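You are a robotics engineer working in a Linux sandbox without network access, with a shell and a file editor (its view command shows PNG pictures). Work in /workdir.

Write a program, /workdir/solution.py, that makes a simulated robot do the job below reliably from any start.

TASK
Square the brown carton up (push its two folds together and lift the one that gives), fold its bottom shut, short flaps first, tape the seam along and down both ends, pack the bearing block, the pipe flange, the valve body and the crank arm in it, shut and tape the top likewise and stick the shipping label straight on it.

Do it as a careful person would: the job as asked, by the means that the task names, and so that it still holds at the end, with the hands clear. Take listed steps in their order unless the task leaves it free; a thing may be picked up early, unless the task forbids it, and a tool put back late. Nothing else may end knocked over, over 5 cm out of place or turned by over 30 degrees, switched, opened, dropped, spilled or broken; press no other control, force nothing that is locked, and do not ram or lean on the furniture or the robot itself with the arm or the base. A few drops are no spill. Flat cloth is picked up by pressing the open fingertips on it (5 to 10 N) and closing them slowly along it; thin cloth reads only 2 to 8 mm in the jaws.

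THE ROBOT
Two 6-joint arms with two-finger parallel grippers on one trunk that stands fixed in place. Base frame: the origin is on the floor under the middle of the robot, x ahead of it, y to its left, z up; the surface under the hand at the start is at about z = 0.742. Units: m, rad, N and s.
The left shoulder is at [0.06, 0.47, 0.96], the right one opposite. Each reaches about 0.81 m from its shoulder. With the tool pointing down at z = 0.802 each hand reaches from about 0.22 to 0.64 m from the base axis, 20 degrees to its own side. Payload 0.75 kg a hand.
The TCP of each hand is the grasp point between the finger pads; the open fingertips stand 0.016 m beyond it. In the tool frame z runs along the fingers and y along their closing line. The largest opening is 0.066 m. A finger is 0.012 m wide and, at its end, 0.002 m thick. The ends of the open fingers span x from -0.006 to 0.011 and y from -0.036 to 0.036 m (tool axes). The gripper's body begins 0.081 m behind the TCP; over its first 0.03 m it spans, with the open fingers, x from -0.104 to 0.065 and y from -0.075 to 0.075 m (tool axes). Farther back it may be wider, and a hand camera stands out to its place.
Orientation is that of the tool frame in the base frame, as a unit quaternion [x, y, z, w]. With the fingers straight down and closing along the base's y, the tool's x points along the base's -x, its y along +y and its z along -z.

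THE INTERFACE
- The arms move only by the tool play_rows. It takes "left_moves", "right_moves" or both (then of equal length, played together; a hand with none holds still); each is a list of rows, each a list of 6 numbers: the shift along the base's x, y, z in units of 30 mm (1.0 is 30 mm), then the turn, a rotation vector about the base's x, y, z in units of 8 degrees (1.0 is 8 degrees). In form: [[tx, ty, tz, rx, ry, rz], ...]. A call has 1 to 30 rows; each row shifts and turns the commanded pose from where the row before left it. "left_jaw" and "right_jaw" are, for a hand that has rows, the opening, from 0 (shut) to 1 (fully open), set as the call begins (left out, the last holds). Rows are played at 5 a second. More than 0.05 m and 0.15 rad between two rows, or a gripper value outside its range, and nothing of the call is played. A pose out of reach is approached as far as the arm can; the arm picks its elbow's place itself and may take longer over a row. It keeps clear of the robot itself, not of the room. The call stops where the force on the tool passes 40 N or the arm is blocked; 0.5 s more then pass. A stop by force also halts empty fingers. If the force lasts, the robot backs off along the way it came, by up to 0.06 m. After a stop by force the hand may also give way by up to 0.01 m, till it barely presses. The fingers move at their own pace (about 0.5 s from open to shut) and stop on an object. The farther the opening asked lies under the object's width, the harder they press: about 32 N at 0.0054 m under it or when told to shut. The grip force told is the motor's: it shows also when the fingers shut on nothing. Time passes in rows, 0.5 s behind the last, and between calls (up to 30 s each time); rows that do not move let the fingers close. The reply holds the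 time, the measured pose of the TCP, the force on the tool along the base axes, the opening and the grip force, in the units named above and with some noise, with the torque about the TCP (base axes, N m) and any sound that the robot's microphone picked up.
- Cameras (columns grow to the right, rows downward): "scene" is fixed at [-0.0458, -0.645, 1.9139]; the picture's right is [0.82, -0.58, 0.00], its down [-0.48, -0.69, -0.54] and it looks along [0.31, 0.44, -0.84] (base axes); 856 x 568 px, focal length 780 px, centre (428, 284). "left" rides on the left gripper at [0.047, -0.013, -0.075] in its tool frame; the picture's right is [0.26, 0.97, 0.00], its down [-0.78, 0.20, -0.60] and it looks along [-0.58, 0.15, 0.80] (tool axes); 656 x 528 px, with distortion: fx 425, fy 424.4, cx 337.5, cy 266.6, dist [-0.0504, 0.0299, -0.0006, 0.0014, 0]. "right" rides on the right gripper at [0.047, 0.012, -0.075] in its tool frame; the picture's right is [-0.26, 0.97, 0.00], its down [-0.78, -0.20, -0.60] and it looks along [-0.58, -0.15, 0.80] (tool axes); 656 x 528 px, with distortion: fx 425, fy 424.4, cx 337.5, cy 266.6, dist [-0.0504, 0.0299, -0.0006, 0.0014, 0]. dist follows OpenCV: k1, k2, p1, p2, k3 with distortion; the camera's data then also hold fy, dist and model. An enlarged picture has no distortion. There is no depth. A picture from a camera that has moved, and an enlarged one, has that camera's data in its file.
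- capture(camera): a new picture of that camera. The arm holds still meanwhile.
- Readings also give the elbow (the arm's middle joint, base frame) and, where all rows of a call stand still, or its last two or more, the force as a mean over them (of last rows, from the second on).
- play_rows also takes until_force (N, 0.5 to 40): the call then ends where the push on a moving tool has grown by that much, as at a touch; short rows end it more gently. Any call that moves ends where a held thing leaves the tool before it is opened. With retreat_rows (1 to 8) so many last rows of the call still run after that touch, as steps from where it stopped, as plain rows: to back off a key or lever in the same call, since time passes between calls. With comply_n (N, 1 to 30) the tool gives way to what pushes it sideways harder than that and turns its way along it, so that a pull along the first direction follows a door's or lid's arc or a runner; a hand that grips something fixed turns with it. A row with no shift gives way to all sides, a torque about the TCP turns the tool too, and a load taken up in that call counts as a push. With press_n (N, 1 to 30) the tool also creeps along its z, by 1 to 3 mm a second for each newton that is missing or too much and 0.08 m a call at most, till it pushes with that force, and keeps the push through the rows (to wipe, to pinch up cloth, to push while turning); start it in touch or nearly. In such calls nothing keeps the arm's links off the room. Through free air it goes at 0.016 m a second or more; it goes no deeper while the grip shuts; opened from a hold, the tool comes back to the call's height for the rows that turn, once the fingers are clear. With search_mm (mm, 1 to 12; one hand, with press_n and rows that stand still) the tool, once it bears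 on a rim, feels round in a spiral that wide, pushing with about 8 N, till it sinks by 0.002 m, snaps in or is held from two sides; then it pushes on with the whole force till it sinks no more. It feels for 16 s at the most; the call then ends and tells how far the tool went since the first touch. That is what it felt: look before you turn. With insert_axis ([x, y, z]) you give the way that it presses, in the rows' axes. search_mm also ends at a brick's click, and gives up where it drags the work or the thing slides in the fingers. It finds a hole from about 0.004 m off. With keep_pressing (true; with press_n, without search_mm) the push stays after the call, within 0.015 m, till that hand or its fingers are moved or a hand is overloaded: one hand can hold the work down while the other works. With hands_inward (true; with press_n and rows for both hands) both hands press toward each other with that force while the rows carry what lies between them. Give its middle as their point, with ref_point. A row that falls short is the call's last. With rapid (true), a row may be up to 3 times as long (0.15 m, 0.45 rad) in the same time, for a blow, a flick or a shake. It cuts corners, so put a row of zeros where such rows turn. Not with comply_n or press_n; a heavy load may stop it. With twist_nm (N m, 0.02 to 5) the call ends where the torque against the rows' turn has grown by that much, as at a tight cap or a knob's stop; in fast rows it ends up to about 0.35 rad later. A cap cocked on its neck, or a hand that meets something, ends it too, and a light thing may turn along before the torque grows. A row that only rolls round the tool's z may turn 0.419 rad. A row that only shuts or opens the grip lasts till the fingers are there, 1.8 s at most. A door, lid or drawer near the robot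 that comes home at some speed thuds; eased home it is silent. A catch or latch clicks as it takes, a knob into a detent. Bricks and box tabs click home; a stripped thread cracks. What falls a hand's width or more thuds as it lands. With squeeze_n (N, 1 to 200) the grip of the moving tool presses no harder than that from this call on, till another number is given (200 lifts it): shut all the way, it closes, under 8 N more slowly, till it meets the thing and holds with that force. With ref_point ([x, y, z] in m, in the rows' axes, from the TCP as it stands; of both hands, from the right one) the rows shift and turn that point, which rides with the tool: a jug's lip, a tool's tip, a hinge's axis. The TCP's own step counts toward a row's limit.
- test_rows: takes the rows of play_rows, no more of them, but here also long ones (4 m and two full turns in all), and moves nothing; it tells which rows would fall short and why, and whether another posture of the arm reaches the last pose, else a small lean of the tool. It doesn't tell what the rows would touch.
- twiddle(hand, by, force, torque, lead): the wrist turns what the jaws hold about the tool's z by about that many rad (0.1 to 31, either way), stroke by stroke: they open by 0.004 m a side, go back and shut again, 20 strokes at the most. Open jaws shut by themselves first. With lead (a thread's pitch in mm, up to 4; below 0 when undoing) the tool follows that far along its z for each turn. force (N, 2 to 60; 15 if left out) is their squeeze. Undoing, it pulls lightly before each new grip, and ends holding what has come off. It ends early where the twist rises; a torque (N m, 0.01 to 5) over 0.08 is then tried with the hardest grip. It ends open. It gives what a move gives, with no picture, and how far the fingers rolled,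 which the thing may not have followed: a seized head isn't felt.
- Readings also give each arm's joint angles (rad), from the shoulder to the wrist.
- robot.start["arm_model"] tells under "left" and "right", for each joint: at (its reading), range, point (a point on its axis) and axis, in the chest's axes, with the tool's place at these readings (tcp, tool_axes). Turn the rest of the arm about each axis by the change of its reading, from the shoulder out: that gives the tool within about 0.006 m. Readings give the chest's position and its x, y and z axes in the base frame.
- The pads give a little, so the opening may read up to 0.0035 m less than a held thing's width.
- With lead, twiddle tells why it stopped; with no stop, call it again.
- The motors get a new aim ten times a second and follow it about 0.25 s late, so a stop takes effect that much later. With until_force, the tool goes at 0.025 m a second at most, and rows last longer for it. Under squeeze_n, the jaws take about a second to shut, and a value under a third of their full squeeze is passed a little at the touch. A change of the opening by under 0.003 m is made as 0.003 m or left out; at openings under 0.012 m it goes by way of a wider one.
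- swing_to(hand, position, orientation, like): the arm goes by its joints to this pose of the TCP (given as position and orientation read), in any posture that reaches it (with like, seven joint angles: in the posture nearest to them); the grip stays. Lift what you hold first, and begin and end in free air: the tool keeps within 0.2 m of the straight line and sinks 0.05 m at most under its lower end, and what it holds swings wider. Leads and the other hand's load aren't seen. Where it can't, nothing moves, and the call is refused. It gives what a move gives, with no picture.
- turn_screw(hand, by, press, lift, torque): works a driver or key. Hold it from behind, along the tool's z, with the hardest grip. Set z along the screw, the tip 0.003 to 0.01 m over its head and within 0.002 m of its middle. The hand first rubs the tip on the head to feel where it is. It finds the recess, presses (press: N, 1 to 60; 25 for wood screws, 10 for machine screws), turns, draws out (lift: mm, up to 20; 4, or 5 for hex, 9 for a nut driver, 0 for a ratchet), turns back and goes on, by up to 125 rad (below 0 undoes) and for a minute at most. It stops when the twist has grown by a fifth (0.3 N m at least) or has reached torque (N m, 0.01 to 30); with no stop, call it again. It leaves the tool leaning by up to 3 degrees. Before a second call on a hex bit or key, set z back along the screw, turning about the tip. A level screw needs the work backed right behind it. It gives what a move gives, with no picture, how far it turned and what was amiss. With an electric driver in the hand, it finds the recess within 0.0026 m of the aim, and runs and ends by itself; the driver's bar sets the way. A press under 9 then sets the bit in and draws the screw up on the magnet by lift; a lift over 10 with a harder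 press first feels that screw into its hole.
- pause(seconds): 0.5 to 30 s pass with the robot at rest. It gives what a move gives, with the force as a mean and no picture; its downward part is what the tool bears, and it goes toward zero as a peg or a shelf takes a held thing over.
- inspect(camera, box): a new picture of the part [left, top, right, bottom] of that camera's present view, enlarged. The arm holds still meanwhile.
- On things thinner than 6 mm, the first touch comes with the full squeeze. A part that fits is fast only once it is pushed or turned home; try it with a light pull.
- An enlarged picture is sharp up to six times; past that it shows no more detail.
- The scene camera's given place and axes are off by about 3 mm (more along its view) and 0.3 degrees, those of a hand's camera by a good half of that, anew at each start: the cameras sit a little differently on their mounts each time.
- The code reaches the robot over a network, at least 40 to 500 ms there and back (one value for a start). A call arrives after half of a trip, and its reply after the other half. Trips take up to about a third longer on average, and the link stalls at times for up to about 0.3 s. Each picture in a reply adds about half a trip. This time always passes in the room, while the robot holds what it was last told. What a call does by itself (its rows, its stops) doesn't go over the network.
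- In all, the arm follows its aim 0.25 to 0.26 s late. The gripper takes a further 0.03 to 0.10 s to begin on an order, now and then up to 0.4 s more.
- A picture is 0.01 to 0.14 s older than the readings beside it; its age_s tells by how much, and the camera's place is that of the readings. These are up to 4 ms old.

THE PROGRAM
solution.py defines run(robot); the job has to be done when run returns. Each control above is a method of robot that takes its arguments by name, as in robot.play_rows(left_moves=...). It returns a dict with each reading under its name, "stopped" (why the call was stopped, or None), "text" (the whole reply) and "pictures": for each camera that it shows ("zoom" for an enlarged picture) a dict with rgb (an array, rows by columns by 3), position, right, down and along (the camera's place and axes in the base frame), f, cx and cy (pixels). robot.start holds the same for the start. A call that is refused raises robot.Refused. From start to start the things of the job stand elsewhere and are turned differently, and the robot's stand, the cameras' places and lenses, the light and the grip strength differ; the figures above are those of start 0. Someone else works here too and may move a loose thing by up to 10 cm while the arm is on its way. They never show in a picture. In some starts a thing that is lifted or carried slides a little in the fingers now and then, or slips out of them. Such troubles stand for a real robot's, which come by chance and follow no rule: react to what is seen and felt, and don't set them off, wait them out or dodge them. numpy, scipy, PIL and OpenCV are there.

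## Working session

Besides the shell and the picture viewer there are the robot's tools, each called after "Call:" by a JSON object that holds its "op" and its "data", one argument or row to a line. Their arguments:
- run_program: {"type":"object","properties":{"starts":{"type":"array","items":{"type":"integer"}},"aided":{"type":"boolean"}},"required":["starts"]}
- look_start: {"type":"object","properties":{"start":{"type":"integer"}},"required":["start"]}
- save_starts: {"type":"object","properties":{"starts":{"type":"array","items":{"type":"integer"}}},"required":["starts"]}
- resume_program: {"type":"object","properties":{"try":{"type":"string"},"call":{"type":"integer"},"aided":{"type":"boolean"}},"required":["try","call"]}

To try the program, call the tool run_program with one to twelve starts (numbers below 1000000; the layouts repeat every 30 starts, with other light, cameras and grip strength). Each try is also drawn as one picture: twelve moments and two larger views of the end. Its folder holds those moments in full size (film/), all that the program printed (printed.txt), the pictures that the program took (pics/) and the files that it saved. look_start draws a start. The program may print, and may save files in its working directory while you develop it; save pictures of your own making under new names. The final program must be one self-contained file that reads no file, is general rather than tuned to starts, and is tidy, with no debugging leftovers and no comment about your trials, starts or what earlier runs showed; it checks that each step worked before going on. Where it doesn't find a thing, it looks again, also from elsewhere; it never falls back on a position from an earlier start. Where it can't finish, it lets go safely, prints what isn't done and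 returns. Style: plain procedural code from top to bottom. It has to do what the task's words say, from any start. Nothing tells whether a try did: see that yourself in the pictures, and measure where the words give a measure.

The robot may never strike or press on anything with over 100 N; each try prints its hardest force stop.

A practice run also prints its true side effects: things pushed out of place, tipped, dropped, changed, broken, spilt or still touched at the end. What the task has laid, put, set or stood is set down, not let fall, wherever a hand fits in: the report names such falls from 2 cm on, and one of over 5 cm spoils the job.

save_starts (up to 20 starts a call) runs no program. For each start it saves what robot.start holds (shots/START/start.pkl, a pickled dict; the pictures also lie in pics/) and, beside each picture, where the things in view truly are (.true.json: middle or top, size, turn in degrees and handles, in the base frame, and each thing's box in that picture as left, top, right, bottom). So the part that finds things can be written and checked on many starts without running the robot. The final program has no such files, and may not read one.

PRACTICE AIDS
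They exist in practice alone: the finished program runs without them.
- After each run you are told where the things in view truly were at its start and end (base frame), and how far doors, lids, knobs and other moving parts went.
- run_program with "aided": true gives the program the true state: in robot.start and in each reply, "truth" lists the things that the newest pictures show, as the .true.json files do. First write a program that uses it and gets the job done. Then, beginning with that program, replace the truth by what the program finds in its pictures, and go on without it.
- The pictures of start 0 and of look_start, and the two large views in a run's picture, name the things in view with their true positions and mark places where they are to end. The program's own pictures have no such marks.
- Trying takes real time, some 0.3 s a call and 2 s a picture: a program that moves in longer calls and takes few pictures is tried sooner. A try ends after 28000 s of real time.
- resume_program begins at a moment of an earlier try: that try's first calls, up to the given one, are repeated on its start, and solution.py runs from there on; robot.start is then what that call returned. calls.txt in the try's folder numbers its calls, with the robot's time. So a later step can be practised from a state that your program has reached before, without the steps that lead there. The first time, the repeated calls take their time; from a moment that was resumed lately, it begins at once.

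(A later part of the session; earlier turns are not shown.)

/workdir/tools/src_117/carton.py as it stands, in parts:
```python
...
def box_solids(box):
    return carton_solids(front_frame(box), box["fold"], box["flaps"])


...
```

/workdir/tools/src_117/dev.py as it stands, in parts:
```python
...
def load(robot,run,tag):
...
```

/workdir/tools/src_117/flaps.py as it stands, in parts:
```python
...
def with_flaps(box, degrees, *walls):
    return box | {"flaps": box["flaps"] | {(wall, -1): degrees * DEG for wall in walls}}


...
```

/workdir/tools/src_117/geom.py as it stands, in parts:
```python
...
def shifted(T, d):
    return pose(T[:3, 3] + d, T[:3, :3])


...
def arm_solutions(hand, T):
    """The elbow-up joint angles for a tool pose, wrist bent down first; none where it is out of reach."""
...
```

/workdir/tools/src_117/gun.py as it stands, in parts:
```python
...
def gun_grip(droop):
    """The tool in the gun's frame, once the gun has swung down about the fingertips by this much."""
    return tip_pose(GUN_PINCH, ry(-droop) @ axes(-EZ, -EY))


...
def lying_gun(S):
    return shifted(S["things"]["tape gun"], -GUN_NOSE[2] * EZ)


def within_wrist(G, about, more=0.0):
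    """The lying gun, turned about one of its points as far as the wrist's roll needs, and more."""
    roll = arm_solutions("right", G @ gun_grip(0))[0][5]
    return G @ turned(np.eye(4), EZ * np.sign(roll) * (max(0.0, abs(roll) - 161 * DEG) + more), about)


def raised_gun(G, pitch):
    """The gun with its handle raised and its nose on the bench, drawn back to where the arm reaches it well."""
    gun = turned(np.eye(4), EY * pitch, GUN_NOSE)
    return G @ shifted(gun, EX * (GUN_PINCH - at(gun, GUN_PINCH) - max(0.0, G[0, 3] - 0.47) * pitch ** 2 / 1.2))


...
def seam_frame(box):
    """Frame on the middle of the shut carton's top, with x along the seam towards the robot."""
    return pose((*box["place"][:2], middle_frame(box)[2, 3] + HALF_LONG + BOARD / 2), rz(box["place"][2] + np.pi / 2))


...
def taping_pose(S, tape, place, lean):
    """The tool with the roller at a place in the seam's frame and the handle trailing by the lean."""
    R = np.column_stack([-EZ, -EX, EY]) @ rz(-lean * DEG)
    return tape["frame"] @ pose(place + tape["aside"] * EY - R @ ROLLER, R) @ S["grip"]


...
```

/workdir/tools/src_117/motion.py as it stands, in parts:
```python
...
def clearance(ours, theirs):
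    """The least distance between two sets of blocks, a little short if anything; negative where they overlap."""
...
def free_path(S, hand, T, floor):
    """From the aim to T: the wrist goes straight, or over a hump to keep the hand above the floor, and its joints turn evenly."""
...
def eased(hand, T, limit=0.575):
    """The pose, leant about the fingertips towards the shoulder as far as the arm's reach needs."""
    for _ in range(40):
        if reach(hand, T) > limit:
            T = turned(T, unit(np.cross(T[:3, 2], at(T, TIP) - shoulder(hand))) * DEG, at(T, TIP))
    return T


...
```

View /tmp/m.png

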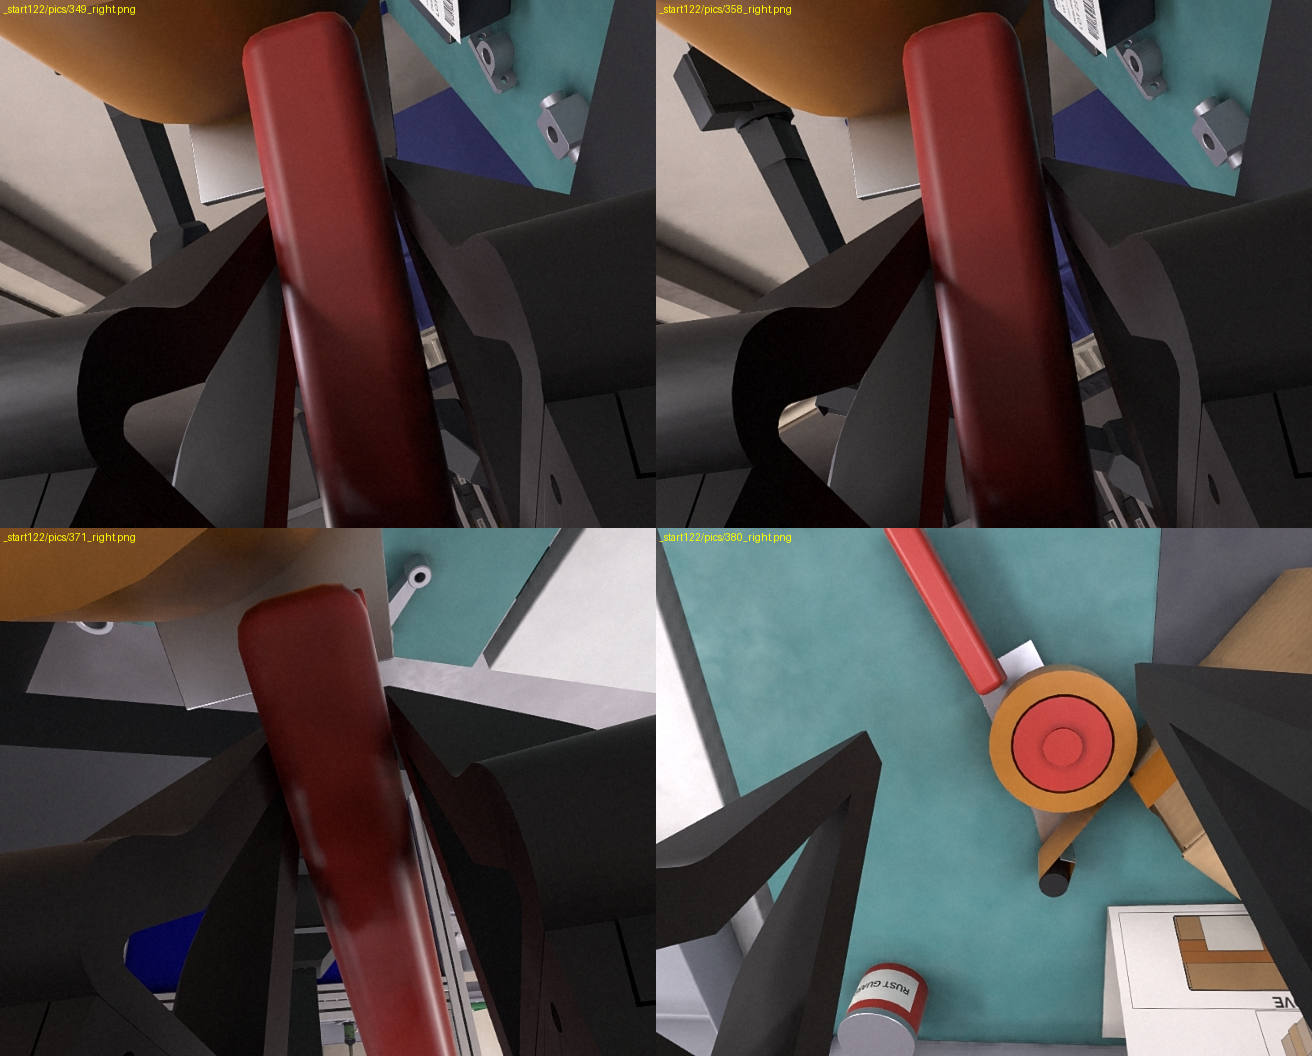

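```bash
cd /workdir; cat src/dev.py | head -150; cat src/geom.py; sed -n 1,110p src/carton.py
```

```text
import pickle,sys,os,json
import motion
from motion import *
LOG=[None]
def fmt(x):
    if isinstance(x,np.ndarray): return np.round(x,4).tolist() if x.dtype.kind=='f' else x.tolist()
    if isinstance(x,(float,np.floating)): return round(float(x),4)
    if isinstance(x,(tuple,list)): return [fmt(y) for y in x]
    if isinstance(x,dict): return {k:fmt(y) for k,y in x.items()}
    return x
def L(*a):
    if LOG[0] is None: LOG[0]=open('log.txt','w')
    print(*[fmt(x) for x in a],file=LOG[0],flush=True)
def hook():
    for m in list(sys.modules.values()):
        if getattr(m,'__file__','') and str(m.__file__).startswith('/workdir/src') and hasattr(m,'note'): m.note=L; m.peek=peek_; m.show_fit=show_fit_; m.bear_note=bear_note_; m.odd_note=odd_note_; m.tape_pictures=tape_pictures_; m.true_side=true_side_
def save(S,tag):
    n=S['robot']._n-1+S.get('call0',0)
    d={k:v for k,v in S.items() if k not in('robot','views')}
    d['call0']=n
    d['scene']={k:v for k,v in d['scene'].items() if k in('rgb','T','f','c','camera','read')}
    pickle.dump(d,open(f'state_{tag}.pkl','wb')); L('== saved',tag,'call',n,'t',S['reply']['t'])
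def load(robot,run,tag):
    S=pickle.load(open(f'/workdir/runs/{run}/state_{tag}.pkl','rb')); S['robot']=robot
    if 'joints' not in S:
        S['joints']={h:read_joints(S['reply'],h)+offsets(S,h) for h in HANDS};S['heading']={h:np.zeros(6) for h in HANDS}
    for k in('push','pushing'): S.setdefault(k,{h:np.zeros(3) for h in HANDS})
    if int(run[:3])<68:
        for h in HANDS: S['bias'][h][3:]=S['bias'][h][3:]@S['aim'][h][:3,:3]
    S.setdefault('point',{h:TIP for h in HANDS});S.setdefault('load',{h:(TIP,0.0) for h in HANDS})
    if int(run[:3])<73:
        for h in HANDS:
            S['bias'][h]=np.zeros(6);O=orders_for(S,h,[S['aim'][h]])[0][0];A=S['order'][h]
            S['bias'][h]=np.concatenate([A[:3,3]-O[:3,3],rotvec(O[:3,:3].T@A[:3,:3])])
    S.setdefault('scene known',True);S.setdefault('grip',None);S.setdefault('taken',{});S.setdefault("gun's place",S['things'].get('tape gun'))
    return S
def truth(r):
    return {t['name'].replace('brown carton ',''):t for t in r.get('truth',[])}
def show(S,tag='',hands=HANDS):
    r=S['reply']
    for h in hands: L(tag,h,'t',r['t'],'tip',tip(S,h),'lag',(lag(S,h)[:3]*1000).round(1),(lag(S,h)[3:]/DEG).round(1),'F',r[h+'_contact_force'],'w',width(S,h))
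def angles(S,tag='',r=None):
    t=truth(r or S['reply'])
    c=t.get('brown carton',{})
    if c: CARTON[0]=c
    up=c and c['centre'][2]<.83 and abs(c['tilt']-90)<30
    L(tag,c.get('centre'),c.get('yaw'),c.get('tilt'),' '.join(sorted(''.join(w[0] if w!='back' else 'k' for w in k.split())+'=%.0f'%v['now'] for k,v in t.items() if 'now' in v and abs(v['now'])>2.5 and k not in('back wall','right wall') and not (up and 'bottom' in k and abs(v['now']-90)<4))))
def snap(S,tag,c=(0.42,0,0.8),r=0.22,cams=()):
    uv=project(S['scene'],np.array(c)+block((-r*0.7,-r,-0.06),(r*0.7,r,r*0.5)))
    h,w=S['scene']['rgb'].shape[:2]
    k=min(1,max(np.ptp(uv[:,0])/w,np.ptp(uv[:,1])/h,1/6));size=k*vec(w,h)
    co=np.clip((uv.min(0)+uv.max(0)-size)/2,0,vec(w,h)-size)
    rr=S['robot'].inspect(camera='scene',box=[int(v) for v in (*co,*(co+size))])
    S['snapn']=S.get('snapn',0)+1
    cv2.imwrite(f"s_{S['snapn']:03d}_{tag}.png",rr['pictures']['zoom']['rgb'][...,::-1])
    for cam in cams:
        cv2.imwrite(f"s_{S['snapn']:03d}_{tag}_{cam}.png",S['robot'].capture(camera=cam)['pictures'][cam]['rgb'][...,::-1])
    if 'truth' in rr: angles(S,tag,rr)
    return rr
def fold(S,tag='',cams=()):
    t=truth(snap(S,tag,cams=cams))
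    return t['left wall']['now'] if 'left wall' in t else t['right wall']['now'] if 'right wall' in t else 180-t['back wall']['now']
def draw(v,groups):
    im=v['rgb'].copy()
    im[v['hidden']>0]=im[v['hidden']>0]//2+np.array([0,0,60],'u1')
    for name,sol in groups:
        s=(line_samples if sol.shape[1]==2 else outline_samples)(v,v['T'],sol,3)
        if len(s):
            for p in project(v,edge_points(sol.reshape(-1,3),s)): cv2.circle(im,(int(round(p[0])),int(round(p[1]))),1,(255,0,255),-1)
    return im
NF=[0]
def show_fit_(views,groups):
    NF[0]+=1
    cv2.imwrite(f'f_{NF[0]:03d}.png',np.hstack([cv2.resize(draw(v,groups),(int(v['rgb'].shape[1]*400/v['rgb'].shape[0]),400),interpolation=cv2.INTER_AREA) for v in views])[...,::-1])
def true_things(start):
    d=pickle.load(open('/workdir/tools/layouts.pkl','rb'))[start%30]
    return {n:t for n,t in d.items() if 'carton' not in n}
def true_obstacles(start):
    out=[]
    for n,t in true_things(start).items():
        s=np.array(t['size'])/2;lo,hi=t['foot_top_z']
        if abs(t['tilt']-90)<30: s=s[[0,2,1]]
        out.append(at(pose((*t['centre'][:2],0),rz(t['yaw']*DEG)),block((-s[0],-s[1],lo),(s[0],s[1],hi))))
    return np.array(out)
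def keep_view(v,tag):
    pickle.dump({k:v[k] for k in v if k in('rgb','T','f','c','camera','read','hidden','joints','jitter')},open(f'view_{tag}.pkl','wb'))
    cv2.imwrite(f's_v_{tag}.png',v['rgb'][...,::-1])
def load_view(path):
    v=pickle.load(open(path,'rb'))
    soft=cv2.GaussianBlur(v['rgb'].astype(np.float32),(0,0),0.7);log=np.log(soft+6)
    v.update(soft=soft,red=log[...,0]-log[...,1],blue=log[...,2]-log[...,1],light=log[...,1]);return v
def fake_things(S,start):
    from things import SHAPES,remember,thing_frame
    T=true_things(start);S['things']={};S['solids']={};S.setdefault('packed',[])
    for n in SHAPES:
        t=T.get(n) or T.get({'label':'shipping label','tape gun':'red tape gun'}.get(n))
        if t is None: t={'centre':{'tape gun':(.55,-.37),'valve body':(.3,.5),'label':(.58,.3)}[n],'yaw':-90 if n=='label' else 0}
        remember(S,n,thing_frame(*t['centre'][:2],(t['yaw']+90*(n=='label'))*DEG))
TAGS='seen square up short1 tape1 over open packed short2 tape2 label'.split()
PICS=[False]
def peek_(S,tag,**k):
    if PICS[0] or tag in('STOP','FAILED'): snap(S,tag,**k)
    else: angles(S,tag)
def drive(robot,steps,first=None,last=None,run=None,pics=False,tags=None):
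    import traceback,time,motion,main
    names=tags or TAGS; PICS[0]=pics
    S=load(robot,run,first) if first else motion.begin(robot)
    for n,(_,f) in list(zip(names,steps))[names.index(first)+1 if first else 0:names.index(last)+1 if last else None]:
        t0=time.process_time()
        try: f(S)
        except Exception as e:
            L('!! FAILED',n,repr(e),traceback.format_exc()[-600:] if not isinstance(e,Trouble) else '')
            print('FAILED',n,repr(e)); snap(S,'FAILED'); return S
        if n=='seen' and os.path.exists('/workdir/tools/CARD'): snap(S,'card',c=(0.78,0.0,0.85),r=0.2)
        save(S,n); L('cpu',round(time.process_time()-t0,1))
    if not last: main.clear_hands(S); snap(S,'end')
    return S
def bear_note_(S,k):
    r=lambda v:' '.join('%.1f'%x for x in v)
    angles(S,'bear %d L %s | %s R %s | %s'%(k,r(S['push']['left']),r(lag(S,'left')[:3]*1000),r(S['push']['right']),r(lag(S,'right')[:3]*1000)))
def tape_strip(box,views,tag):
    from seam import seam_points
    P=seam_points(box,np.arange(-.215,.215,.0005),np.arange(-.06,.06,.0005))
    cv2.imwrite(f't_{tag}.png',np.vstack([sample(v['rgb'],project(v,P)).transpose(1,0,2) for v in views])[...,::-1])

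def tape_pictures_(S,box):
    from seam import end_view
    box=box|{'flaps':box['flaps']|{k:np.pi/2 for k in (('front',-1),('back',-1),('left',-1),('right',-1))}}
    vs=[end_view(S,box,e) for e in (-1,1)]; tag=box['stance'][:2]
    for v,e in zip(vs,'ab'): keep_view(v,tag+e)
    pickle.dump(box,open(f'box_{tag}.pkl','wb')); tape_strip(box,vs,tag)

CARTON=[None]
def true_side_(S):
    t=truth(S['reply']); g=t.get('red tape gun'); c=t.get('brown carton') or CARTON[0]
    if not g or not c: return '?'
    a=c['yaw']*DEG; yh=vec(-np.sin(a),np.cos(a),0); up=1 if abs(wrap(a-150*DEG))<1.5 else -1
    G=tool(S,'right')@inv(S['grip']); dy=wrap((g['yaw']-c['yaw']+180)*DEG+np.pi*(up<0)); flat=abs(G[2,0])<.8
    return '[z %.0f y %.0f %s]'%((g['foot_top_z'][0]+.012-c['centre'][2]-.0518)*1000,((np.array(g['centre'])-c['centre'])@yh*up-.0768*up-(.15*np.sin(dy) if flat else .1415*np.sin((g['tilt']-90)*DEG)))*1000,'yaw %.0f'%(dy/DEG) if flat else 't%s'%g['tilt'])

def odd_note_(S):
    for l in S['reply']['text'].split('\n'):
        if l.strip() and not l.startswith(('t:','left_','right_','chest','truth','heard: rip','heard: snap','left joints allow','right joints allow')): L('odd',l[:200])
import numpy as np
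import cv2
from scipy.spatial.transform import Rotation

HANDS = ("left", "right")
SIDE = {"left": 1.0, "right": -1.0}
EX, EY, EZ = np.eye(3)
DEG = np.pi / 180
TABLE_Z = 0.740
MAT_Z = 0.742


def vec(*a):
    return np.array(a, float)


def unit(v):
    return np.asarray(v, float) / max(np.linalg.norm(v), 1e-12)


def rot(v):
    return cv2.Rodrigues(np.asarray(v, float).reshape(3, 1))[0]


def rotvec(R):
    return Rotation.from_matrix(R).as_rotvec()


def wrap(a):
    return (a + np.pi) % (2 * np.pi) - np.pi


def pose(p=(0, 0, 0), R=None):
    T = np.eye(4)
    T[:3, 3] = p
    if R is not None:
        T[:3, :3] = R
    return T


def inv(T):
    return pose(-T[:3, :3].T @ T[:3, 3], T[:3, :3].T)


def at(T, p):
    return np.asarray(p, float) @ T[:3, :3].T + T[:3, 3]


def shifted(T, d):
    return pose(T[:3, 3] + d, T[:3, :3])


def turned(T, v, about):
    R = rot(v)
    return pose(about + R @ (T[:3, 3] - about), R @ T[:3, :3])


def blend(A, B, s):
    return pose(A[:3, 3] + s * (B[:3, 3] - A[:3, 3]), rot(s * rotvec(B[:3, :3] @ A[:3, :3].T)) @ A[:3, :3])


def gap(A, B):
    return np.linalg.norm(A[:3, 3] - B[:3, 3]), np.linalg.norm(rotvec(B[:3, :3] @ A[:3, :3].T))


def axes(z, y):
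    """Tool axes with the fingers along z and their closing line as near to y as can be."""
    z = unit(z)
    x = unit(np.cross(y, z))
    return np.column_stack([x, np.cross(z, x), z])


# ---------------------------------------------------------------- arm model

UPPER_ARM, FOREARM, HAND_LENGTH, ELBOW_OFFSET = 0.3058, 0.300, 0.1997, 0.1959
JOINT_LOW = vec(-3.054, -1.815, 0.035, -3.054, -1.833, -3.054)
JOINT_HIGH = vec(3.054, 1.222, 3.107, 3.054, 2.199, 3.054)


def shoulder(hand):
    return vec(0.06, 0.47 * SIDE[hand], 0.96)


def ry(a):
    c, s = np.cos(a), np.sin(a)
    return np.array([[c, 0, s], [0, 1, 0], [-s, 0, c]])


def rz(a):
    c, s = np.cos(a), np.sin(a)
    return np.array([[c, -s, 0], [s, c, 0], [0, 0, 1]])


def arm_chain(hand, q):
    """Tool pose, and a point and the axis of each joint, for six joint angles."""
    s = -SIDE[hand]
    R0 = rz(s * q[0])
    base = shoulder(hand)
    elbow = base + R0 @ ry(q[1] + ELBOW_OFFSET)[:, 2] * UPPER_ARM
    R2 = R0 @ ry(q[1] + q[2])
    wrist = elbow + R2[:, 2] * FOREARM
    R3 = R2 @ rz(s * q[3])
    R5 = R3 @ ry(q[4]) @ rz(s * q[5])
    points = np.array([base, base, elbow, wrist, wrist, wrist])
    dirs = np.array([s * EZ, R0[:, 1], R0[:, 1], s * R2[:, 2], R3[:, 1], s * R5[:, 2]])
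    return pose(wrist + R5[:, 2] * HAND_LENGTH, R5), points, dirs


def arm_solutions(hand, T):
    """The elbow-up joint angles for a tool pose, wrist bent down first; none where it is out of reach."""
    s = -SIDE[hand]
    w = T[:3, 3] - T[:3, 2] * HAND_LENGTH - shoulder(hand)
    r, d = np.hypot(w[0], w[1]), np.linalg.norm(w)
    if d >= UPPER_ARM + FOREARM or d < 0.05:
        return []
    bend = np.arccos((d * d - UPPER_ARM ** 2 - FOREARM ** 2) / (2 * UPPER_ARM * FOREARM))
    upper = np.arctan2(r, w[2]) - np.arctan2(FOREARM * np.sin(bend), UPPER_ARM + FOREARM * np.cos(bend))
    yaw = np.arctan2(w[1], w[0])
    M = (rz(yaw) @ ry(upper + bend)).T @ T[:3, :3]
    a, b, c = np.arctan2(M[1, 2], M[0, 2]), np.arccos(np.clip(M[2, 2], -1, 1)), np.arctan2(M[2, 1], -M[2, 0])
    first = [s * yaw, upper - ELBOW_OFFSET, bend + ELBOW_OFFSET]
    return [vec(*first, s * a, b, s * c)]


def reach(hand, T):
    return np.linalg.norm(T[:3, 3] - T[:3, 2] * HAND_LENGTH - shoulder(hand))
from survey import *

# ---------------------------------------------------------------- finding the carton in any stance

FLAP_KEYS = [(wall, end) for end in (-1, 1) for wall in WALLS]
UPPER_FLAPS = FLAP_KEYS[:4]
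SHUT = np.pi / 2


def carton_state(stance, x, y, yaw, fold=np.pi / 2, flaps=None):
    return {"stance": stance, "place": vec(x, y, yaw), "fold": fold, "flaps": dict(flaps or {})}


def middle_frame(box):
    """Frame in the middle between the walls, with the axes of the carton's own."""
    x, y, yaw = box["place"]
    pitch, z = {"lying": (0.0, BOARD + WIDTH / 2 * np.sin(box["fold"])), "bottom up": (-np.pi / 2, HALF_LONG + FLAP),
               "upright": (-np.pi / 2, HALF_LONG + BOARD / 2)}[box["stance"]]
    return pose((x, y, MAT_Z + z), rz(yaw - np.pi / 2) @ rot(EX * pitch))


def front_frame(box):
    return middle_frame(box) @ pose(-WIDTH / 2 * vec(np.cos(box["fold"]), 0, np.sin(box["fold"])))


def box_solids(box):
    return carton_solids(front_frame(box), box["fold"], box["flaps"])


def surface_points(solids, count=5):
    """Points spread through a set of blocks."""
    share = np.random.default_rng(0).uniform(0.04, 0.96, (len(solids), count * count, 3))
    return (solids[:, :1] + np.einsum("kni,kij->knj", share, solids[:, [4, 2, 1]] - solids[:, :1])).reshape(-1, 3)


def best_place(views, name, points, centre, shifts, turns):
    """The shift and turn about the centre that put the most of the points on the colour in all views, and that share."""
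    best = (-1.0, None, None)
    for turn in turns:
        moved = ((points - centre) @ rz(turn).T + centre)[None] + shifts[:, None]
        total = 0.0
        for view in views:
            known = np.where(view["hidden"] > 0, np.float32(0.6), colour(view, name))
            total = total + sample(cv2.copyMakeBorder(known, 1, 1, 1, 1, cv2.BORDER_CONSTANT, value=0.5), project(view, moved) + 1).mean(1)
        total = total / len(views) - 0.05 * np.linalg.norm(shifts, axis=1) - 0.01 * abs(turn)
        best = max(best, (total.max(), shifts[np.argmax(total)], turn), key=lambda b: b[0])
    return best[1], best[2], best[0]


def searched(box, views):
    """The carton moved to where the views show its colour."""
    shift, turn, _ = best_place(views, "card", surface_points(box_solids(box), 3), middle_frame(box)[:3, 3], shift_grid(0.13, 0.013), np.arange(-40, 41, 8) * DEG)
    return box | {"place": box["place"] + (*shift[:2], turn)}


def fit_carton(S, box, views, loose=(), fold_spread=0.1):
    """Fit the carton's place, the angle of its walls and of the loose flaps. Returns it and the share of its outline that agrees."""
    def state(x):
        return carton_state(box["stance"], *x[:4], box["flaps"] | dict(zip(loose, x[4:])))

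    start = np.concatenate([box["place"], [box["fold"]], [box["flaps"].get(key, 0.0) for key in loose]])
    sigma = np.concatenate([vec(0.03, 0.03, 0.15, fold_spread), np.full(len(loose), 0.3)])
    x, _, counts = fit_outlines(S, lambda x: [("card", box_solids(state(x)))], start, sigma, views, (30, 20, 12, 8, 5, 4), 8)
    return state(x), counts[:, 1].sum() / max(counts[:, 0].sum(), 60)


def lookout(hand, target, swing=0.0, distance=0.40):
    """A pose on the hand's own side from which its camera sees the target."""
    bearing = np.arctan2(*(target - shoulder(hand))[1::-1]) + swing
    return viewing_pose(hand, target, distance, leaning(15 * DEG, bearing, bearing + np.pi / 2))


def find_carton(S, *guesses, hands=HANDS, loose=(), fold_spread=0.1):
    """Look at the carton with these hands and the scene camera, from other places too if need be. The first guess is the likeliest."""
    best = (guesses[0], 0.0)
    for swing in (0.0, 25 * DEG, -20 * DEG):
        target = middle_frame(best[0] if best[1] > 0.4 else guesses[0])[:3, 3]
        attempt(S, travel, **{hand: lookout(hand, target, SIDE[hand] * swing) for hand in hands}, floor=1.03, jaws={hand: JAW for hand in hands})
        rest(S)
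        views = [look(S, hand) for hand in hands] + [look_closely(S, target + block((-0.17, -0.2, -0.1), (0.17, 0.2, 0.14)))]
        for moved in (lambda guess: guess, lambda guess: searched(guess, views), lambda guess: guess | {"place": best[0]["place"]}):
            if best[1] < 0.82:
                fits = [fit_carton(S, moved(guess), views, loose, fold_spread) for guess in guesses]
                note("shares", [round(fit[1], 2) for fit in fits])
                best = max([best, fits[0]] + [(box, share - 0.02) for box, share in fits[1:]], key=lambda fit: fit[1])
        note("carton is", best[0]["stance"], best[0]["place"][:2], np.round(vec(best[0]["place"][2], best[0]["fold"], *(best[0]["flaps"][key] for key in loose)) / DEG, 1), round(best[1], 2))
        show_fit(views, [("card", box_solids(best[0]))])
        if best[1] > 0.65:
            break
    if best[1] < 0.45:
        raise Trouble("the carton can't be made out")
    S["box"], S["views"] = best[0], views
    return best[0]


# ---------------------------------------------------------------- standing the carton on end


def roof_grip(box, along, rolled):
    """The fingers reach over the upper long flap and pinch the wall behind its crease."""
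    return front_frame(box) @ wall_frames(box["fold"])["back"] @ pose((along, -HALF_LONG - 0.001, -BOARD / 2), axes(EY, -EZ if rolled else EZ))


def standing_poses(box, goal, along, rolled):
    """The hand's way from the lying carton's roof to where the carton stands with that end up."""
    first, last = roof_grip(box, along, rolled), roof_grip(goal | {"fold": box["fold"]}, along, rolled)
    pitch, yaw = -np.pi / 2 * middle_frame(box)[:3, 0], goal["place"][2] - box["place"][2]
    ahead = first[:3, 2]
    poses = [shifted(turned(first, tilt * DEG * np.cross(EZ, ahead), first[:3, 3]), up * EZ - back * ahead)
             for tilt, back, up in ((18, 0.115, 0.10), (18, 0.115, 0), (12, 0.03, 0), (0, 0, 0), (0, 0, 0.05))]
```

```bash
cd /workdir; sed -n 1,157p src/things.py
```

```text
from carton import *

# ---------------------------------------------------------------- the other things on the bench


def chain(points, z, shut=True):
    """Lines through points given in mm, at a height."""
    p = np.column_stack([points, np.full(len(points), z)]) / 1000
    return np.stack([p, np.roll(p, -1, 0)], 1)[:len(p) - (not shut)]


def arc(x, y, radius, first=0, last=360):
    angles = np.linspace(first, last, max(3, int(abs(last - first) * min(radius, 15) / 200)) + 1) * DEG
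    return np.column_stack([x + radius * np.cos(angles), y + radius * np.sin(angles)])


def ring(x, y, radius, z):
    return chain(arc(x, y, radius), z, False)


def hole(x, y, radius, z):
    return chain(arc(x, y, radius, 360, 0), z, False)


def mirrored(quarter):
    half = np.vstack([quarter, quarter[::-1] * vec(-1, 1)])
    return np.vstack([half, -half])


def shape(hand, lines, blocks, tint="pale"):
    return {"hand": hand, "colour": tint, "lines": np.vstack(lines), "solids": np.array([block(b[::2], b[1::2]) for b in blocks]) / 1000}


# Each thing's frame lies on the bench under its middle. Its lines are those of its upper faces; its blocks enclose it.
SHAPES = {
    "bearing block": shape("left", [chain([(20.5, 11.5), (37, 11.5), (37, 20.5), (-37, 20.5), (-37, 11.5), (-20.5, 11.5), *arc(0, -2, 18.5, 185, 355)], 27),
                                    hole(0, -2, 10, 27)], [(-42, 42, 11, 21, 0, 28), (-20, 20, -21, 11, 0, 27)]),
    "valve body": shape("left", [chain(mirrored(vec((24, 14), (20, 18))), 34), hole(0, 0, 9, 34)], [(-24, 24, -18, 18, 0, 34), (-36, 36, -12, 12, 5, 29)]),
    "pipe flange": shape("right", [chain(mirrored(vec((38, 8), (12, 22))), 8), hole(28, 0, 4.5, 8), hole(-28, 0, 4.5, 8), hole(0, 0, 10, 32)],
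                         [(-38, 38, -12, 12, 0, 8), (-22, 22, -21, 21, 0, 8), (-13, 13, -13, 13, 8, 32)]),
    "crank arm": shape("right", [chain(arc(-30.5, 0, 14.5, 40, 320), 24, False), hole(-30.5, 0, 7, 24), hole(35, 0, 4, 16),
                                 chain([(-17, -8.5), (26, -5.5), *arc(35, 0, 10, -135, 135), (26, 5.5), (-17, 8.5)], 16, False)],
                       [(-44, -17, -14, 14, 0, 24), (-17, 45, -10, 10, 0, 17)]),
    "tape gun": shape("right", [ring(35.5, 9.2, 37, 54), chain([(-30, -7), (-153, -7), (-153, -29), (-30, -29)], 43, False)],
                      [(-154, -20, -29, -7, 0, 46), (-20, 90, -45, 63, 0, 58), (90, 154, -62, 0, 0, 54)], "red"),
    "label": shape("left", [chain(mirrored(vec((57, 38))), 75)], [(-33, 86, -60, 60, 0, 75), (-57, -33, -38, 38, 72, 76)]),
}
PARTS = ("bearing block", "pipe flange", "valve body", "crank arm")


def thing_frame(x, y, yaw, z=TABLE_Z):
    return pose((x, y, z), rz(yaw))


def search_thing(view, name, z, xs, ys):
    """The place and turn at which a thing's lines best match the edges in a view, and how well."""
    lines, cell = SHAPES[name]["lines"], xs[1] - xs[0]
    counts = np.maximum(np.round(np.linalg.norm(lines[:, 1] - lines[:, 0], axis=1) / cell), 1).astype(int)
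    points = np.vstack([a + (np.arange(n)[:, None] + 0.5) / n * (b - a) for (a, b), n in zip(lines, counts)])
    inward = np.repeat([unit(np.cross(EZ, b - a)) for a, b in lines], counts, 0)
    image, rises = cv2.GaussianBlur(colour(view, SHAPES[name]["colour"]), (0, 0), 1.2), {}
    for level in np.unique(points[:, 2].round(4)):
        laid, seen = ground_map(view, image, z + level, xs, ys)
        slope = np.array(np.gradient(laid)) * cv2.erode(seen.astype(np.uint8), np.ones((3, 3), np.uint8))
        rises[level] = (slope / np.hypot(np.hypot(*slope), 0.08)).astype(np.float32)
    half, best = int(np.abs(points[:, :2]).max() * 1.45 / cell) + 1, (-1.0, None)
    for yaw in np.arange(-np.pi, np.pi, 2.2 / half * 1.45):
        cells, ways, total = np.round(points @ rz(yaw).T / cell).astype(int) + half, inward @ rz(yaw).T, 0.0
        for level, slope in rises.items():
            own = points[:, 2].round(4) == level
            for k in (0, 1):
                kernel = np.zeros((2 * half + 1,) * 2, np.float32)
                np.add.at(kernel, (cells[own, 0], cells[own, 1]), ways[own, k] / len(points))
                total = total + cv2.filter2D(slope[k], -1, kernel, borderType=cv2.BORDER_CONSTANT)
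        i, j = np.unravel_index(np.argmax(total), total.shape)
        if total[i, j] > best[0]:
            best = (total[i, j], vec(xs[i], ys[j], yaw))
    return best[1], best[0]


def fit_thing(S, views, name, place, z=TABLE_Z):
    """A thing's frame fitted from a first guess, and the share of its lines that agrees."""
    def model(x):
        return [(SHAPES[name]["colour"], at(thing_frame(*x, z), SHAPES[name]["lines"]))]

    x, _, counts = fit_outlines(S, model, place, (0.01, 0.01, 0.2), views, (9, 6, 4, 3), 4)
    show_fit(views, model(x))
    return thing_frame(*x, z), counts[:, 1].sum() / max(counts[:, 0].sum(), 25)


def overhead(hand, target, distance, swing=0.0):
    """A pose from which the hand's camera looks down on the target, as steeply as the arm's reach allows."""
    bearing = bearing_of(target - shoulder(hand))
    poses = (viewing_pose(hand, target, distance, leaning(tilt * DEG, bearing, bearing + swing + np.pi / 2)) for tilt in range(-15, 40, 5))
    return best_of(poses, lambda T: ease(hand, [T])[0] / 0.4)[0]


def spot(S, view, name, middle, span, z=TABLE_Z):
    """The frame of a thing that this view shows within a span of the middle, or None."""
    xs, ys = (np.arange(c - span, c + span, 0.002) for c in middle[:2])
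    place, score = search_thing(view, name, z, xs, ys)
    frame, share = fit_thing(S, [view], name, place, z) if score > 0.5 else (None, 0.0)
    note("spot", name, place, score, share)
    if score + share < 1.35:
        return None
    return frame @ pose(R=rz(np.pi)) if name == "label" and frame[0, 0] < 0 else frame


def remember(S, name, frame):
    S["things"][name], S["solids"][name] = frame, at(frame, SHAPES[name]["solids"])


def scan(S, names):
    """Look over the bench from one place after another till all these things are seen; returns those that weren't."""
    names = list(names)
    for x, y, swing in ((0.42, 0.37, 0), (0.30, 0.28, 25), (0.32, 0.50, 0), (0.52, 0.28, -25), (0.52, 0.52, 0), (0.42, 0.40, 70), (0.36, 0.16, 0)):
        targets = {hand: vec(x, y * SIDE[hand], TABLE_Z) for hand in HANDS if any(SHAPES[name]["hand"] == hand for name in names)}
        if not targets:
            break
        travel(S, **{hand: overhead(hand, target, 0.42, SIDE[hand] * swing * DEG) for hand, target in targets.items()}, floor=1.0,
               jaws={hand: JAW for hand in targets})
        rest(S)
        views = {hand: look(S, hand) for hand in targets}
        for name in list(names):
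            frame = spot(S, views[SHAPES[name]["hand"]], name, targets[SHAPES[name]["hand"]], 0.26)
            if frame is not None:
                remember(S, name, frame)
                names.remove(name)
    return names


def find_thing(S, name, distance):
    """Look at a thing from close by; where it isn't at its place, search the bench for it."""
    hand = SHAPES[name]["hand"]
    for _ in range(3):
        if name in S["things"]:
            middle = S["things"][name][:3, 3] + 0.02 * EZ
            travel(S, **{hand: overhead(hand, middle, distance)}, floor=0.97, jaws={hand: JAW})
            rest(S)
            frame = spot(S, look(S, hand), name, middle, 0.14)
            if frame is not None:
                remember(S, name, frame)
                if np.linalg.norm(frame[:2, 3] - middle[:2]) < 0.04:
                    return frame
                continue
        if scan(S, [name]):
            break
    raise Trouble("the %s can't be found" % name)


def seen_below(S, name):
    """The frame of the thing under the hovering hand, or None where it has been moved away."""
    frame = S["things"][name]
    rest(S)
    seen, share = fit_thing(S, [look(S, SHAPES[name]["hand"])], name, vec(*frame[:2, 3], bearing_of(frame[:3, 0])))
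    note("still there", name, share, gap(frame, seen))
    return seen if share > 0.25 and gap(frame, seen)[0] < 0.013 else None
```

```bash
cd /workdir; cat > tools/gunpath.py <<'EOF'
import sys,glob,re
sys.path[:0]=['/workdir/src','/workdir/tools']
import dev
from main import *
GS=SHAPES['tape gun']['solids']+GUN_NOSE[2]*EZ
def test(run,verbose=False):
    out=[]
    for tag in('short1','short2'):
        try: S=dev.load(None,run,tag)
        except Exception as e: continue
        box=with_flaps(S['box'],90,*WALLS); S['grip']=gun_grip(41*DEG)
        tape={'frame':seam_frame(box),'aside':0.0}
        def path(A,B,floor):
            S['aim']['right']=A;S['joints']['right']=arm_solutions('right',A)[0]
            P=free_path(S,'right',B,floor)
            return P,[clearance(at(T@inv(S['grip']),GS),box_solids(box)) for T in P]
        G=within_wrist(lying_gun(S),GUN_PINCH)
        P,c=path(taping_pose(S,tape,vec(0.15,0.03,0.05),-30),eased("right", shifted(raised_gun(G, 62 * DEG) @ S["grip"], 0.09 * EZ)),1.05)
        if verbose:
            for T,x in zip(P,c): print(np.round(at(T@inv(S['grip']),ROLLER),3),np.round(T[:3,3],3),round(x*1000),np.round(arm_solutions('right',T)[0]/DEG))
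        start = FAR_WALL["first"] - 0.022 * EX
        P2,c2=path(shifted(raised_gun(within_wrist(lying_gun(S),GUN_PINCH,12*DEG),62*DEG)@S['grip'],0.05*EZ),taping_pose(S, tape, vec(start[0], 0.08, 0.035), 0),tape["frame"][2, 3] + 0.2)
        out+=[round(min(c)*1000),round(min(c2)*1000)]
    return out
if __name__=='__main__':
    print(test('117_start122',True))
    for r in sorted(glob.glob('runs/11[57]_*')): print(r,test(r[5:]))
EOF
python3 tools/gunpath.py
```

```text
[ 0.223 -0.041  0.959] [0.178 0.002 1.153] 31 [ 92.   4.  83. -46.  65.  31.]
[ 0.224 -0.064  0.947] [ 0.196 -0.02   1.144] 14 [ 89.   1.  86. -45.  67.  35.]
[ 0.226 -0.084  0.937] [ 0.213 -0.043  1.136] -1 [ 87.  -0.  89. -44.  68.  40.]
[ 0.227 -0.103  0.929] [ 0.229 -0.065  1.129] -5 [ 84.  -2.  91. -42.  70.  44.]
[ 0.229 -0.119  0.921] [ 0.245 -0.088  1.122] 8 [ 81.  -4.  93. -41.  71.  49.]
[ 0.231 -0.133  0.914] [ 0.259 -0.11   1.115] 19 [ 78.  -5.  95. -40.  73.  53.]
[ 0.233 -0.146  0.909] [ 0.272 -0.133  1.108] 28 [ 75.  -6.  97. -38.  74.  58.]
[ 0.237 -0.157  0.904] [ 0.284 -0.155  1.102] 37 [ 72.  -7.  98. -37.  76.  62.]
[ 0.242 -0.166  0.899] [ 0.295 -0.177  1.096] 45 [ 69.  -8. 100. -35.  77.  67.]
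[ 0.249 -0.175  0.896] [ 0.305 -0.199  1.09 ] 53 [ 65.  -8. 101. -34.  78.  71.]
[ 0.257 -0.182  0.892] [ 0.314 -0.219  1.084] 60 [ 62.  -9. 101. -33.  80.  76.]
[ 0.266 -0.189  0.89 ] [ 0.321 -0.239  1.079] 68 [ 59.  -9. 102. -31.  81.  80.]
[ 0.278 -0.196  0.887] [ 0.328 -0.258  1.074] 74 [ 55.  -9. 102. -30.  83.  85.]
[ 0.29  -0.203  0.885] [ 0.334 -0.276  1.07 ] 71 [ 52.  -8. 102. -29.  84.  89.]
[ 0.308 -0.206  0.888] [ 0.341 -0.291  1.07 ] 62 [ 48.  -8. 101. -27.  86.  94.]
[ 0.326 -0.21   0.891] [ 0.348 -0.305  1.07 ] 55 [ 45.  -7. 100. -26.  87.  99.]
[ 0.346 -0.216  0.893] [ 0.355 -0.318  1.069] 48 [ 42.  -7.  99. -24.  89. 103.]
[ 0.366 -0.223  0.896] [ 0.361 -0.33   1.069] 44 [ 39.  -5.  98. -23.  90. 108.]
[ 0.387 -0.232  0.897] [ 0.367 -0.341  1.068] 41 [ 36.  -4.  96. -22.  92. 112.]
[ 0.408 -0.242  0.899] [ 0.374 -0.351  1.068] 40 [ 33.  -3.  94. -20.  93. 117.]
[ 0.428 -0.253  0.9  ] [ 0.381 -0.36   1.067] 51 [ 30.  -1.  93. -19.  95. 121.]
[ 0.449 -0.266  0.901] [ 0.388 -0.368  1.066] 60 [ 27.   0.  90. -18.  96. 126.]
[ 0.469 -0.279  0.901] [ 0.396 -0.376  1.065] 62 [ 25.   2.  88. -16.  98. 130.]
[ 0.489 -0.293  0.902] [ 0.404 -0.382  1.064] 78 [ 22.   4.  86. -15.  99. 135.]
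[ 0.508 -0.308  0.902] [ 0.413 -0.389  1.064] 86 [ 20.   7.  83. -13. 100. 139.]
[ 0.528 -0.324  0.903] [ 0.423 -0.394  1.063] 84 [ 18.   9.  80. -12. 102. 144.]
[ 0.546 -0.34   0.903] [ 0.434 -0.399  1.062] 96 [ 16.  11.  76. -11. 103. 148.]
[ 0.56  -0.357  0.899] [ 0.444 -0.405  1.058] 110 [ 14.  14.  73.  -9. 105. 153.]
[ 0.555 -0.378  0.874] [ 0.444 -0.412  1.041] 125 [ 12.  17.  73.  -8. 106. 157.]
[ 0.55  -0.398  0.851] [ 0.445 -0.419  1.025] 141 [ 11.  20.  73.  -7. 108. 162.]
[-5, 19]
runs/115_start105 [-4, 20]
runs/115_start107 [23, 37, 39, 31]
runs/115_start110 [22, 31, 41, 33]
runs/115_start111 [22, 37, 41, 33]
runs/115_start114 [0, 20, 17, 19]
runs/115_start115 [0, 20, 16, 19]
runs/115_start118 [21, 28, 39, 30]
runs/115_start94 [-8, 18, 15, 19]
runs/115_start95 [23, 36, 41, 33]
runs/115_start97 [0, 20, 18, 19]
runs/117_start120 [22, 36, 41, 33]
runs/117_start122 [-5, 19]
runs/117_start126 [24, 32, 39, 33]
runs/117_start128 [22, 36, 16, 19]
runs/117_start129 [24, 31, 40, 33]
runs/117_start130 [22, 36, 41, 33]
runs/117_start131 [24, 31, 39, 31]
runs/117_start132 [22, 30, 41, 33]
runs/117_start133 [22, 36, 39, 29]
runs/117_start134 [23, 30, 40, 29]
runs/117_start136 [-7, 19, 15, 19]
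runs/117_start138 [24, 32, 39, 32]
```

```bash
cd /workdir; sed -i 's/0.09 \* EZ)),1.05)/0.09 * EZ)),tape["frame"][2,3]+H)/; s/^def test/H=float(sys.argv[1]) if len(sys.argv)>1 else .23\ndef test/' tools/gunpath.py; python3 tools/gunpath.py 0.23 | cut -c1-100 | sed -n '1,60p'; python3 tools/gunpath.py 0.25 | grep runs/ | head -8
```

```text
[ 0.222 -0.012  0.992] [0.177 0.012 1.189] 68 [ 92.   4.  77. -46.  65.  31.]
[ 0.225 -0.022  0.993] [ 0.196 -0.005  1.194] 66 [ 89.   2.  78. -45.  67.  35.]
[ 0.229 -0.035  0.991] [ 0.214 -0.024  1.194] 60 [ 87.   1.  79. -44.  68.  40.]
[ 0.233 -0.046  0.99 ] [ 0.232 -0.043  1.194] 57 [ 84.  -1.  80. -42.  70.  44.]
[ 0.239 -0.055  0.99 ] [ 0.249 -0.062  1.193] 55 [ 81.  -2.  81. -41.  71.  49.]
[ 0.245 -0.063  0.99 ] [ 0.265 -0.081  1.192] 56 [ 78.  -4.  82. -40.  73.  53.]
[ 0.254 -0.07   0.992] [ 0.281 -0.101  1.191] 55 [ 75.  -5.  83. -38.  74.  58.]
[ 0.264 -0.076  0.994] [ 0.296 -0.12   1.19 ] 54 [ 72.  -6.  83. -37.  76.  62.]
[ 0.275 -0.081  0.997] [ 0.31  -0.14   1.189] 54 [ 69.  -6.  83. -35.  77.  67.]
[ 0.289 -0.086  1.   ] [ 0.323 -0.159  1.188] 55 [ 65.  -7.  83. -34.  78.  71.]
[ 0.305 -0.092  1.004] [ 0.336 -0.178  1.186] 56 [ 62.  -7.  83. -33.  80.  76.]
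[ 0.323 -0.097  1.009] [ 0.348 -0.196  1.185] 58 [ 59.  -7.  82. -31.  81.  80.]
[ 0.342 -0.103  1.014] [ 0.359 -0.214  1.184] 60 [ 55.  -7.  82. -30.  83.  85.]
[ 0.364 -0.109  1.02 ] [ 0.371 -0.23   1.184] 62 [ 52.  -6.  81. -29.  84.  89.]
[ 0.387 -0.117  1.026] [ 0.381 -0.246  1.183] 65 [ 48.  -6.  80. -27.  86.  94.]
[ 0.41  -0.126  1.031] [ 0.391 -0.262  1.182] 68 [ 45.  -5.  78. -26.  87.  99.]
[ 0.434 -0.137  1.036] [ 0.401 -0.276  1.18 ] 71 [ 42.  -4.  77. -24.  89. 103.]
[ 0.459 -0.149  1.04 ] [ 0.41  -0.29   1.179] 75 [ 39.  -3.  75. -23.  90. 108.]
[ 0.483 -0.163  1.044] [ 0.42  -0.303  1.177] 80 [ 36.  -1.  73. -22.  92. 112.]
[ 0.507 -0.178  1.047] [ 0.429 -0.315  1.175] 94 [ 33.   0.  71. -20.  93. 117.]
[ 0.531 -0.194  1.049] [ 0.438 -0.327  1.173] 112 [ 30.   2.  69. -19.  95. 121.]
[ 0.555 -0.211  1.052] [ 0.448 -0.337  1.171] 121 [ 27.   4.  66. -18.  96. 126.]
[ 0.572 -0.231  1.045] [ 0.455 -0.348  1.163] 127 [ 25.   6.  65. -16.  98. 130.]
[ 0.572 -0.259  1.012] [ 0.452 -0.363  1.139] 119 [ 22.   6.  68. -15.  99. 135.]
[ 0.571 -0.285  0.981] [ 0.449 -0.375  1.117] 114 [ 20.   8.  70. -13. 100. 139.]
[ 0.569 -0.31   0.952] [ 0.446 -0.387  1.096] 110 [ 18.  10.  72. -12. 102. 144.]
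[ 0.565 -0.334  0.925] [ 0.445 -0.396  1.077] 107 [ 16.  12.  73. -11. 103. 148.]
[ 0.56  -0.357  0.899] [ 0.444 -0.405  1.058] 110 [ 14.  14.  73.  -9. 105. 153.]
[ 0.555 -0.378  0.874] [ 0.444 -0.412  1.041] 125 [ 12.  17.  73.  -8. 106. 157.]
[ 0.55  -0.398  0.851] [ 0.445 -0.419  1.025] 141 [ 11.  20.  73.  -7. 108. 162.]
[54, 19]
runs/115_start105 [53, 20]
runs/115_start107 [63, 37, 60, 31]
runs/115_start110 [64, 31, 61, 33]
runs/115_start111 [64, 37, 62, 33]
runs/115_start114 [57, 20, 49, 19]
runs/115_start115 [58, 20, 50, 19]
runs/115_start118 [65, 28, 63, 30]
runs/115_start94 [50, 18, 47, 19]
runs/115_start95 [64, 36, 61, 33]
runs/115_start97 [57, 20, 50, 19]
runs/117_start120 [65, 36, 62, 33]
runs/117_start122 [54, 19]
runs/117_start126 [63, 32, 61, 33]
runs/117_start128 [65, 36, 50, 19]
runs/117_start129 [64, 31, 61, 33]
runs/117_start130 [65, 36, 62, 33]
runs/117_start131 [63, 31, 61, 31]
runs/117_start132 [64, 30, 61, 33]
runs/117_start133 [64, 36, 62, 29]
runs/117_start134 [63, 30, 62, 29]
runs/117_start136 [52, 19, 47, 19]
runs/117_start138 [63, 32, 61, 32]
runs/115_start105 [68, 20]
runs/115_start107 [63, 37, 60, 31]
runs/115_start110 [64, 31, 61, 33]
runs/115_start111 [64, 37, 62, 33]
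runs/115_start114 [68, 20, 66, 19]
runs/115_start115 [68, 20, 66, 19]
runs/115_start118 [65, 28, 63, 30]
runs/115_start94 [69, 18, 66, 19]
```

```bash
cd /workdir; sed -i 's/tape\["frame"\]\[2, 3\] + 0.2)/tape["frame"][2, 3] + H)/' tools/gunpath.py; python3 tools/gunpath.py 0.235 | grep runs/ | cut -c1-60 | head -12
```

```text
runs/115_start105 [59, 33]
runs/115_start107 [63, 37, 60, 33]
runs/115_start110 [64, 34, 61, 33]
runs/115_start111 [64, 37, 62, 33]
runs/115_start114 [64, 33, 56, 33]
runs/115_start115 [64, 37, 56, 33]
runs/115_start118 [65, 33, 63, 33]
runs/115_start94 [57, 34, 54, 33]
runs/115_start95 [64, 37, 61, 33]
runs/115_start97 [64, 34, 57, 33]
runs/117_start120 [65, 37, 62, 33]
runs/117_start122 [60, 37]
```

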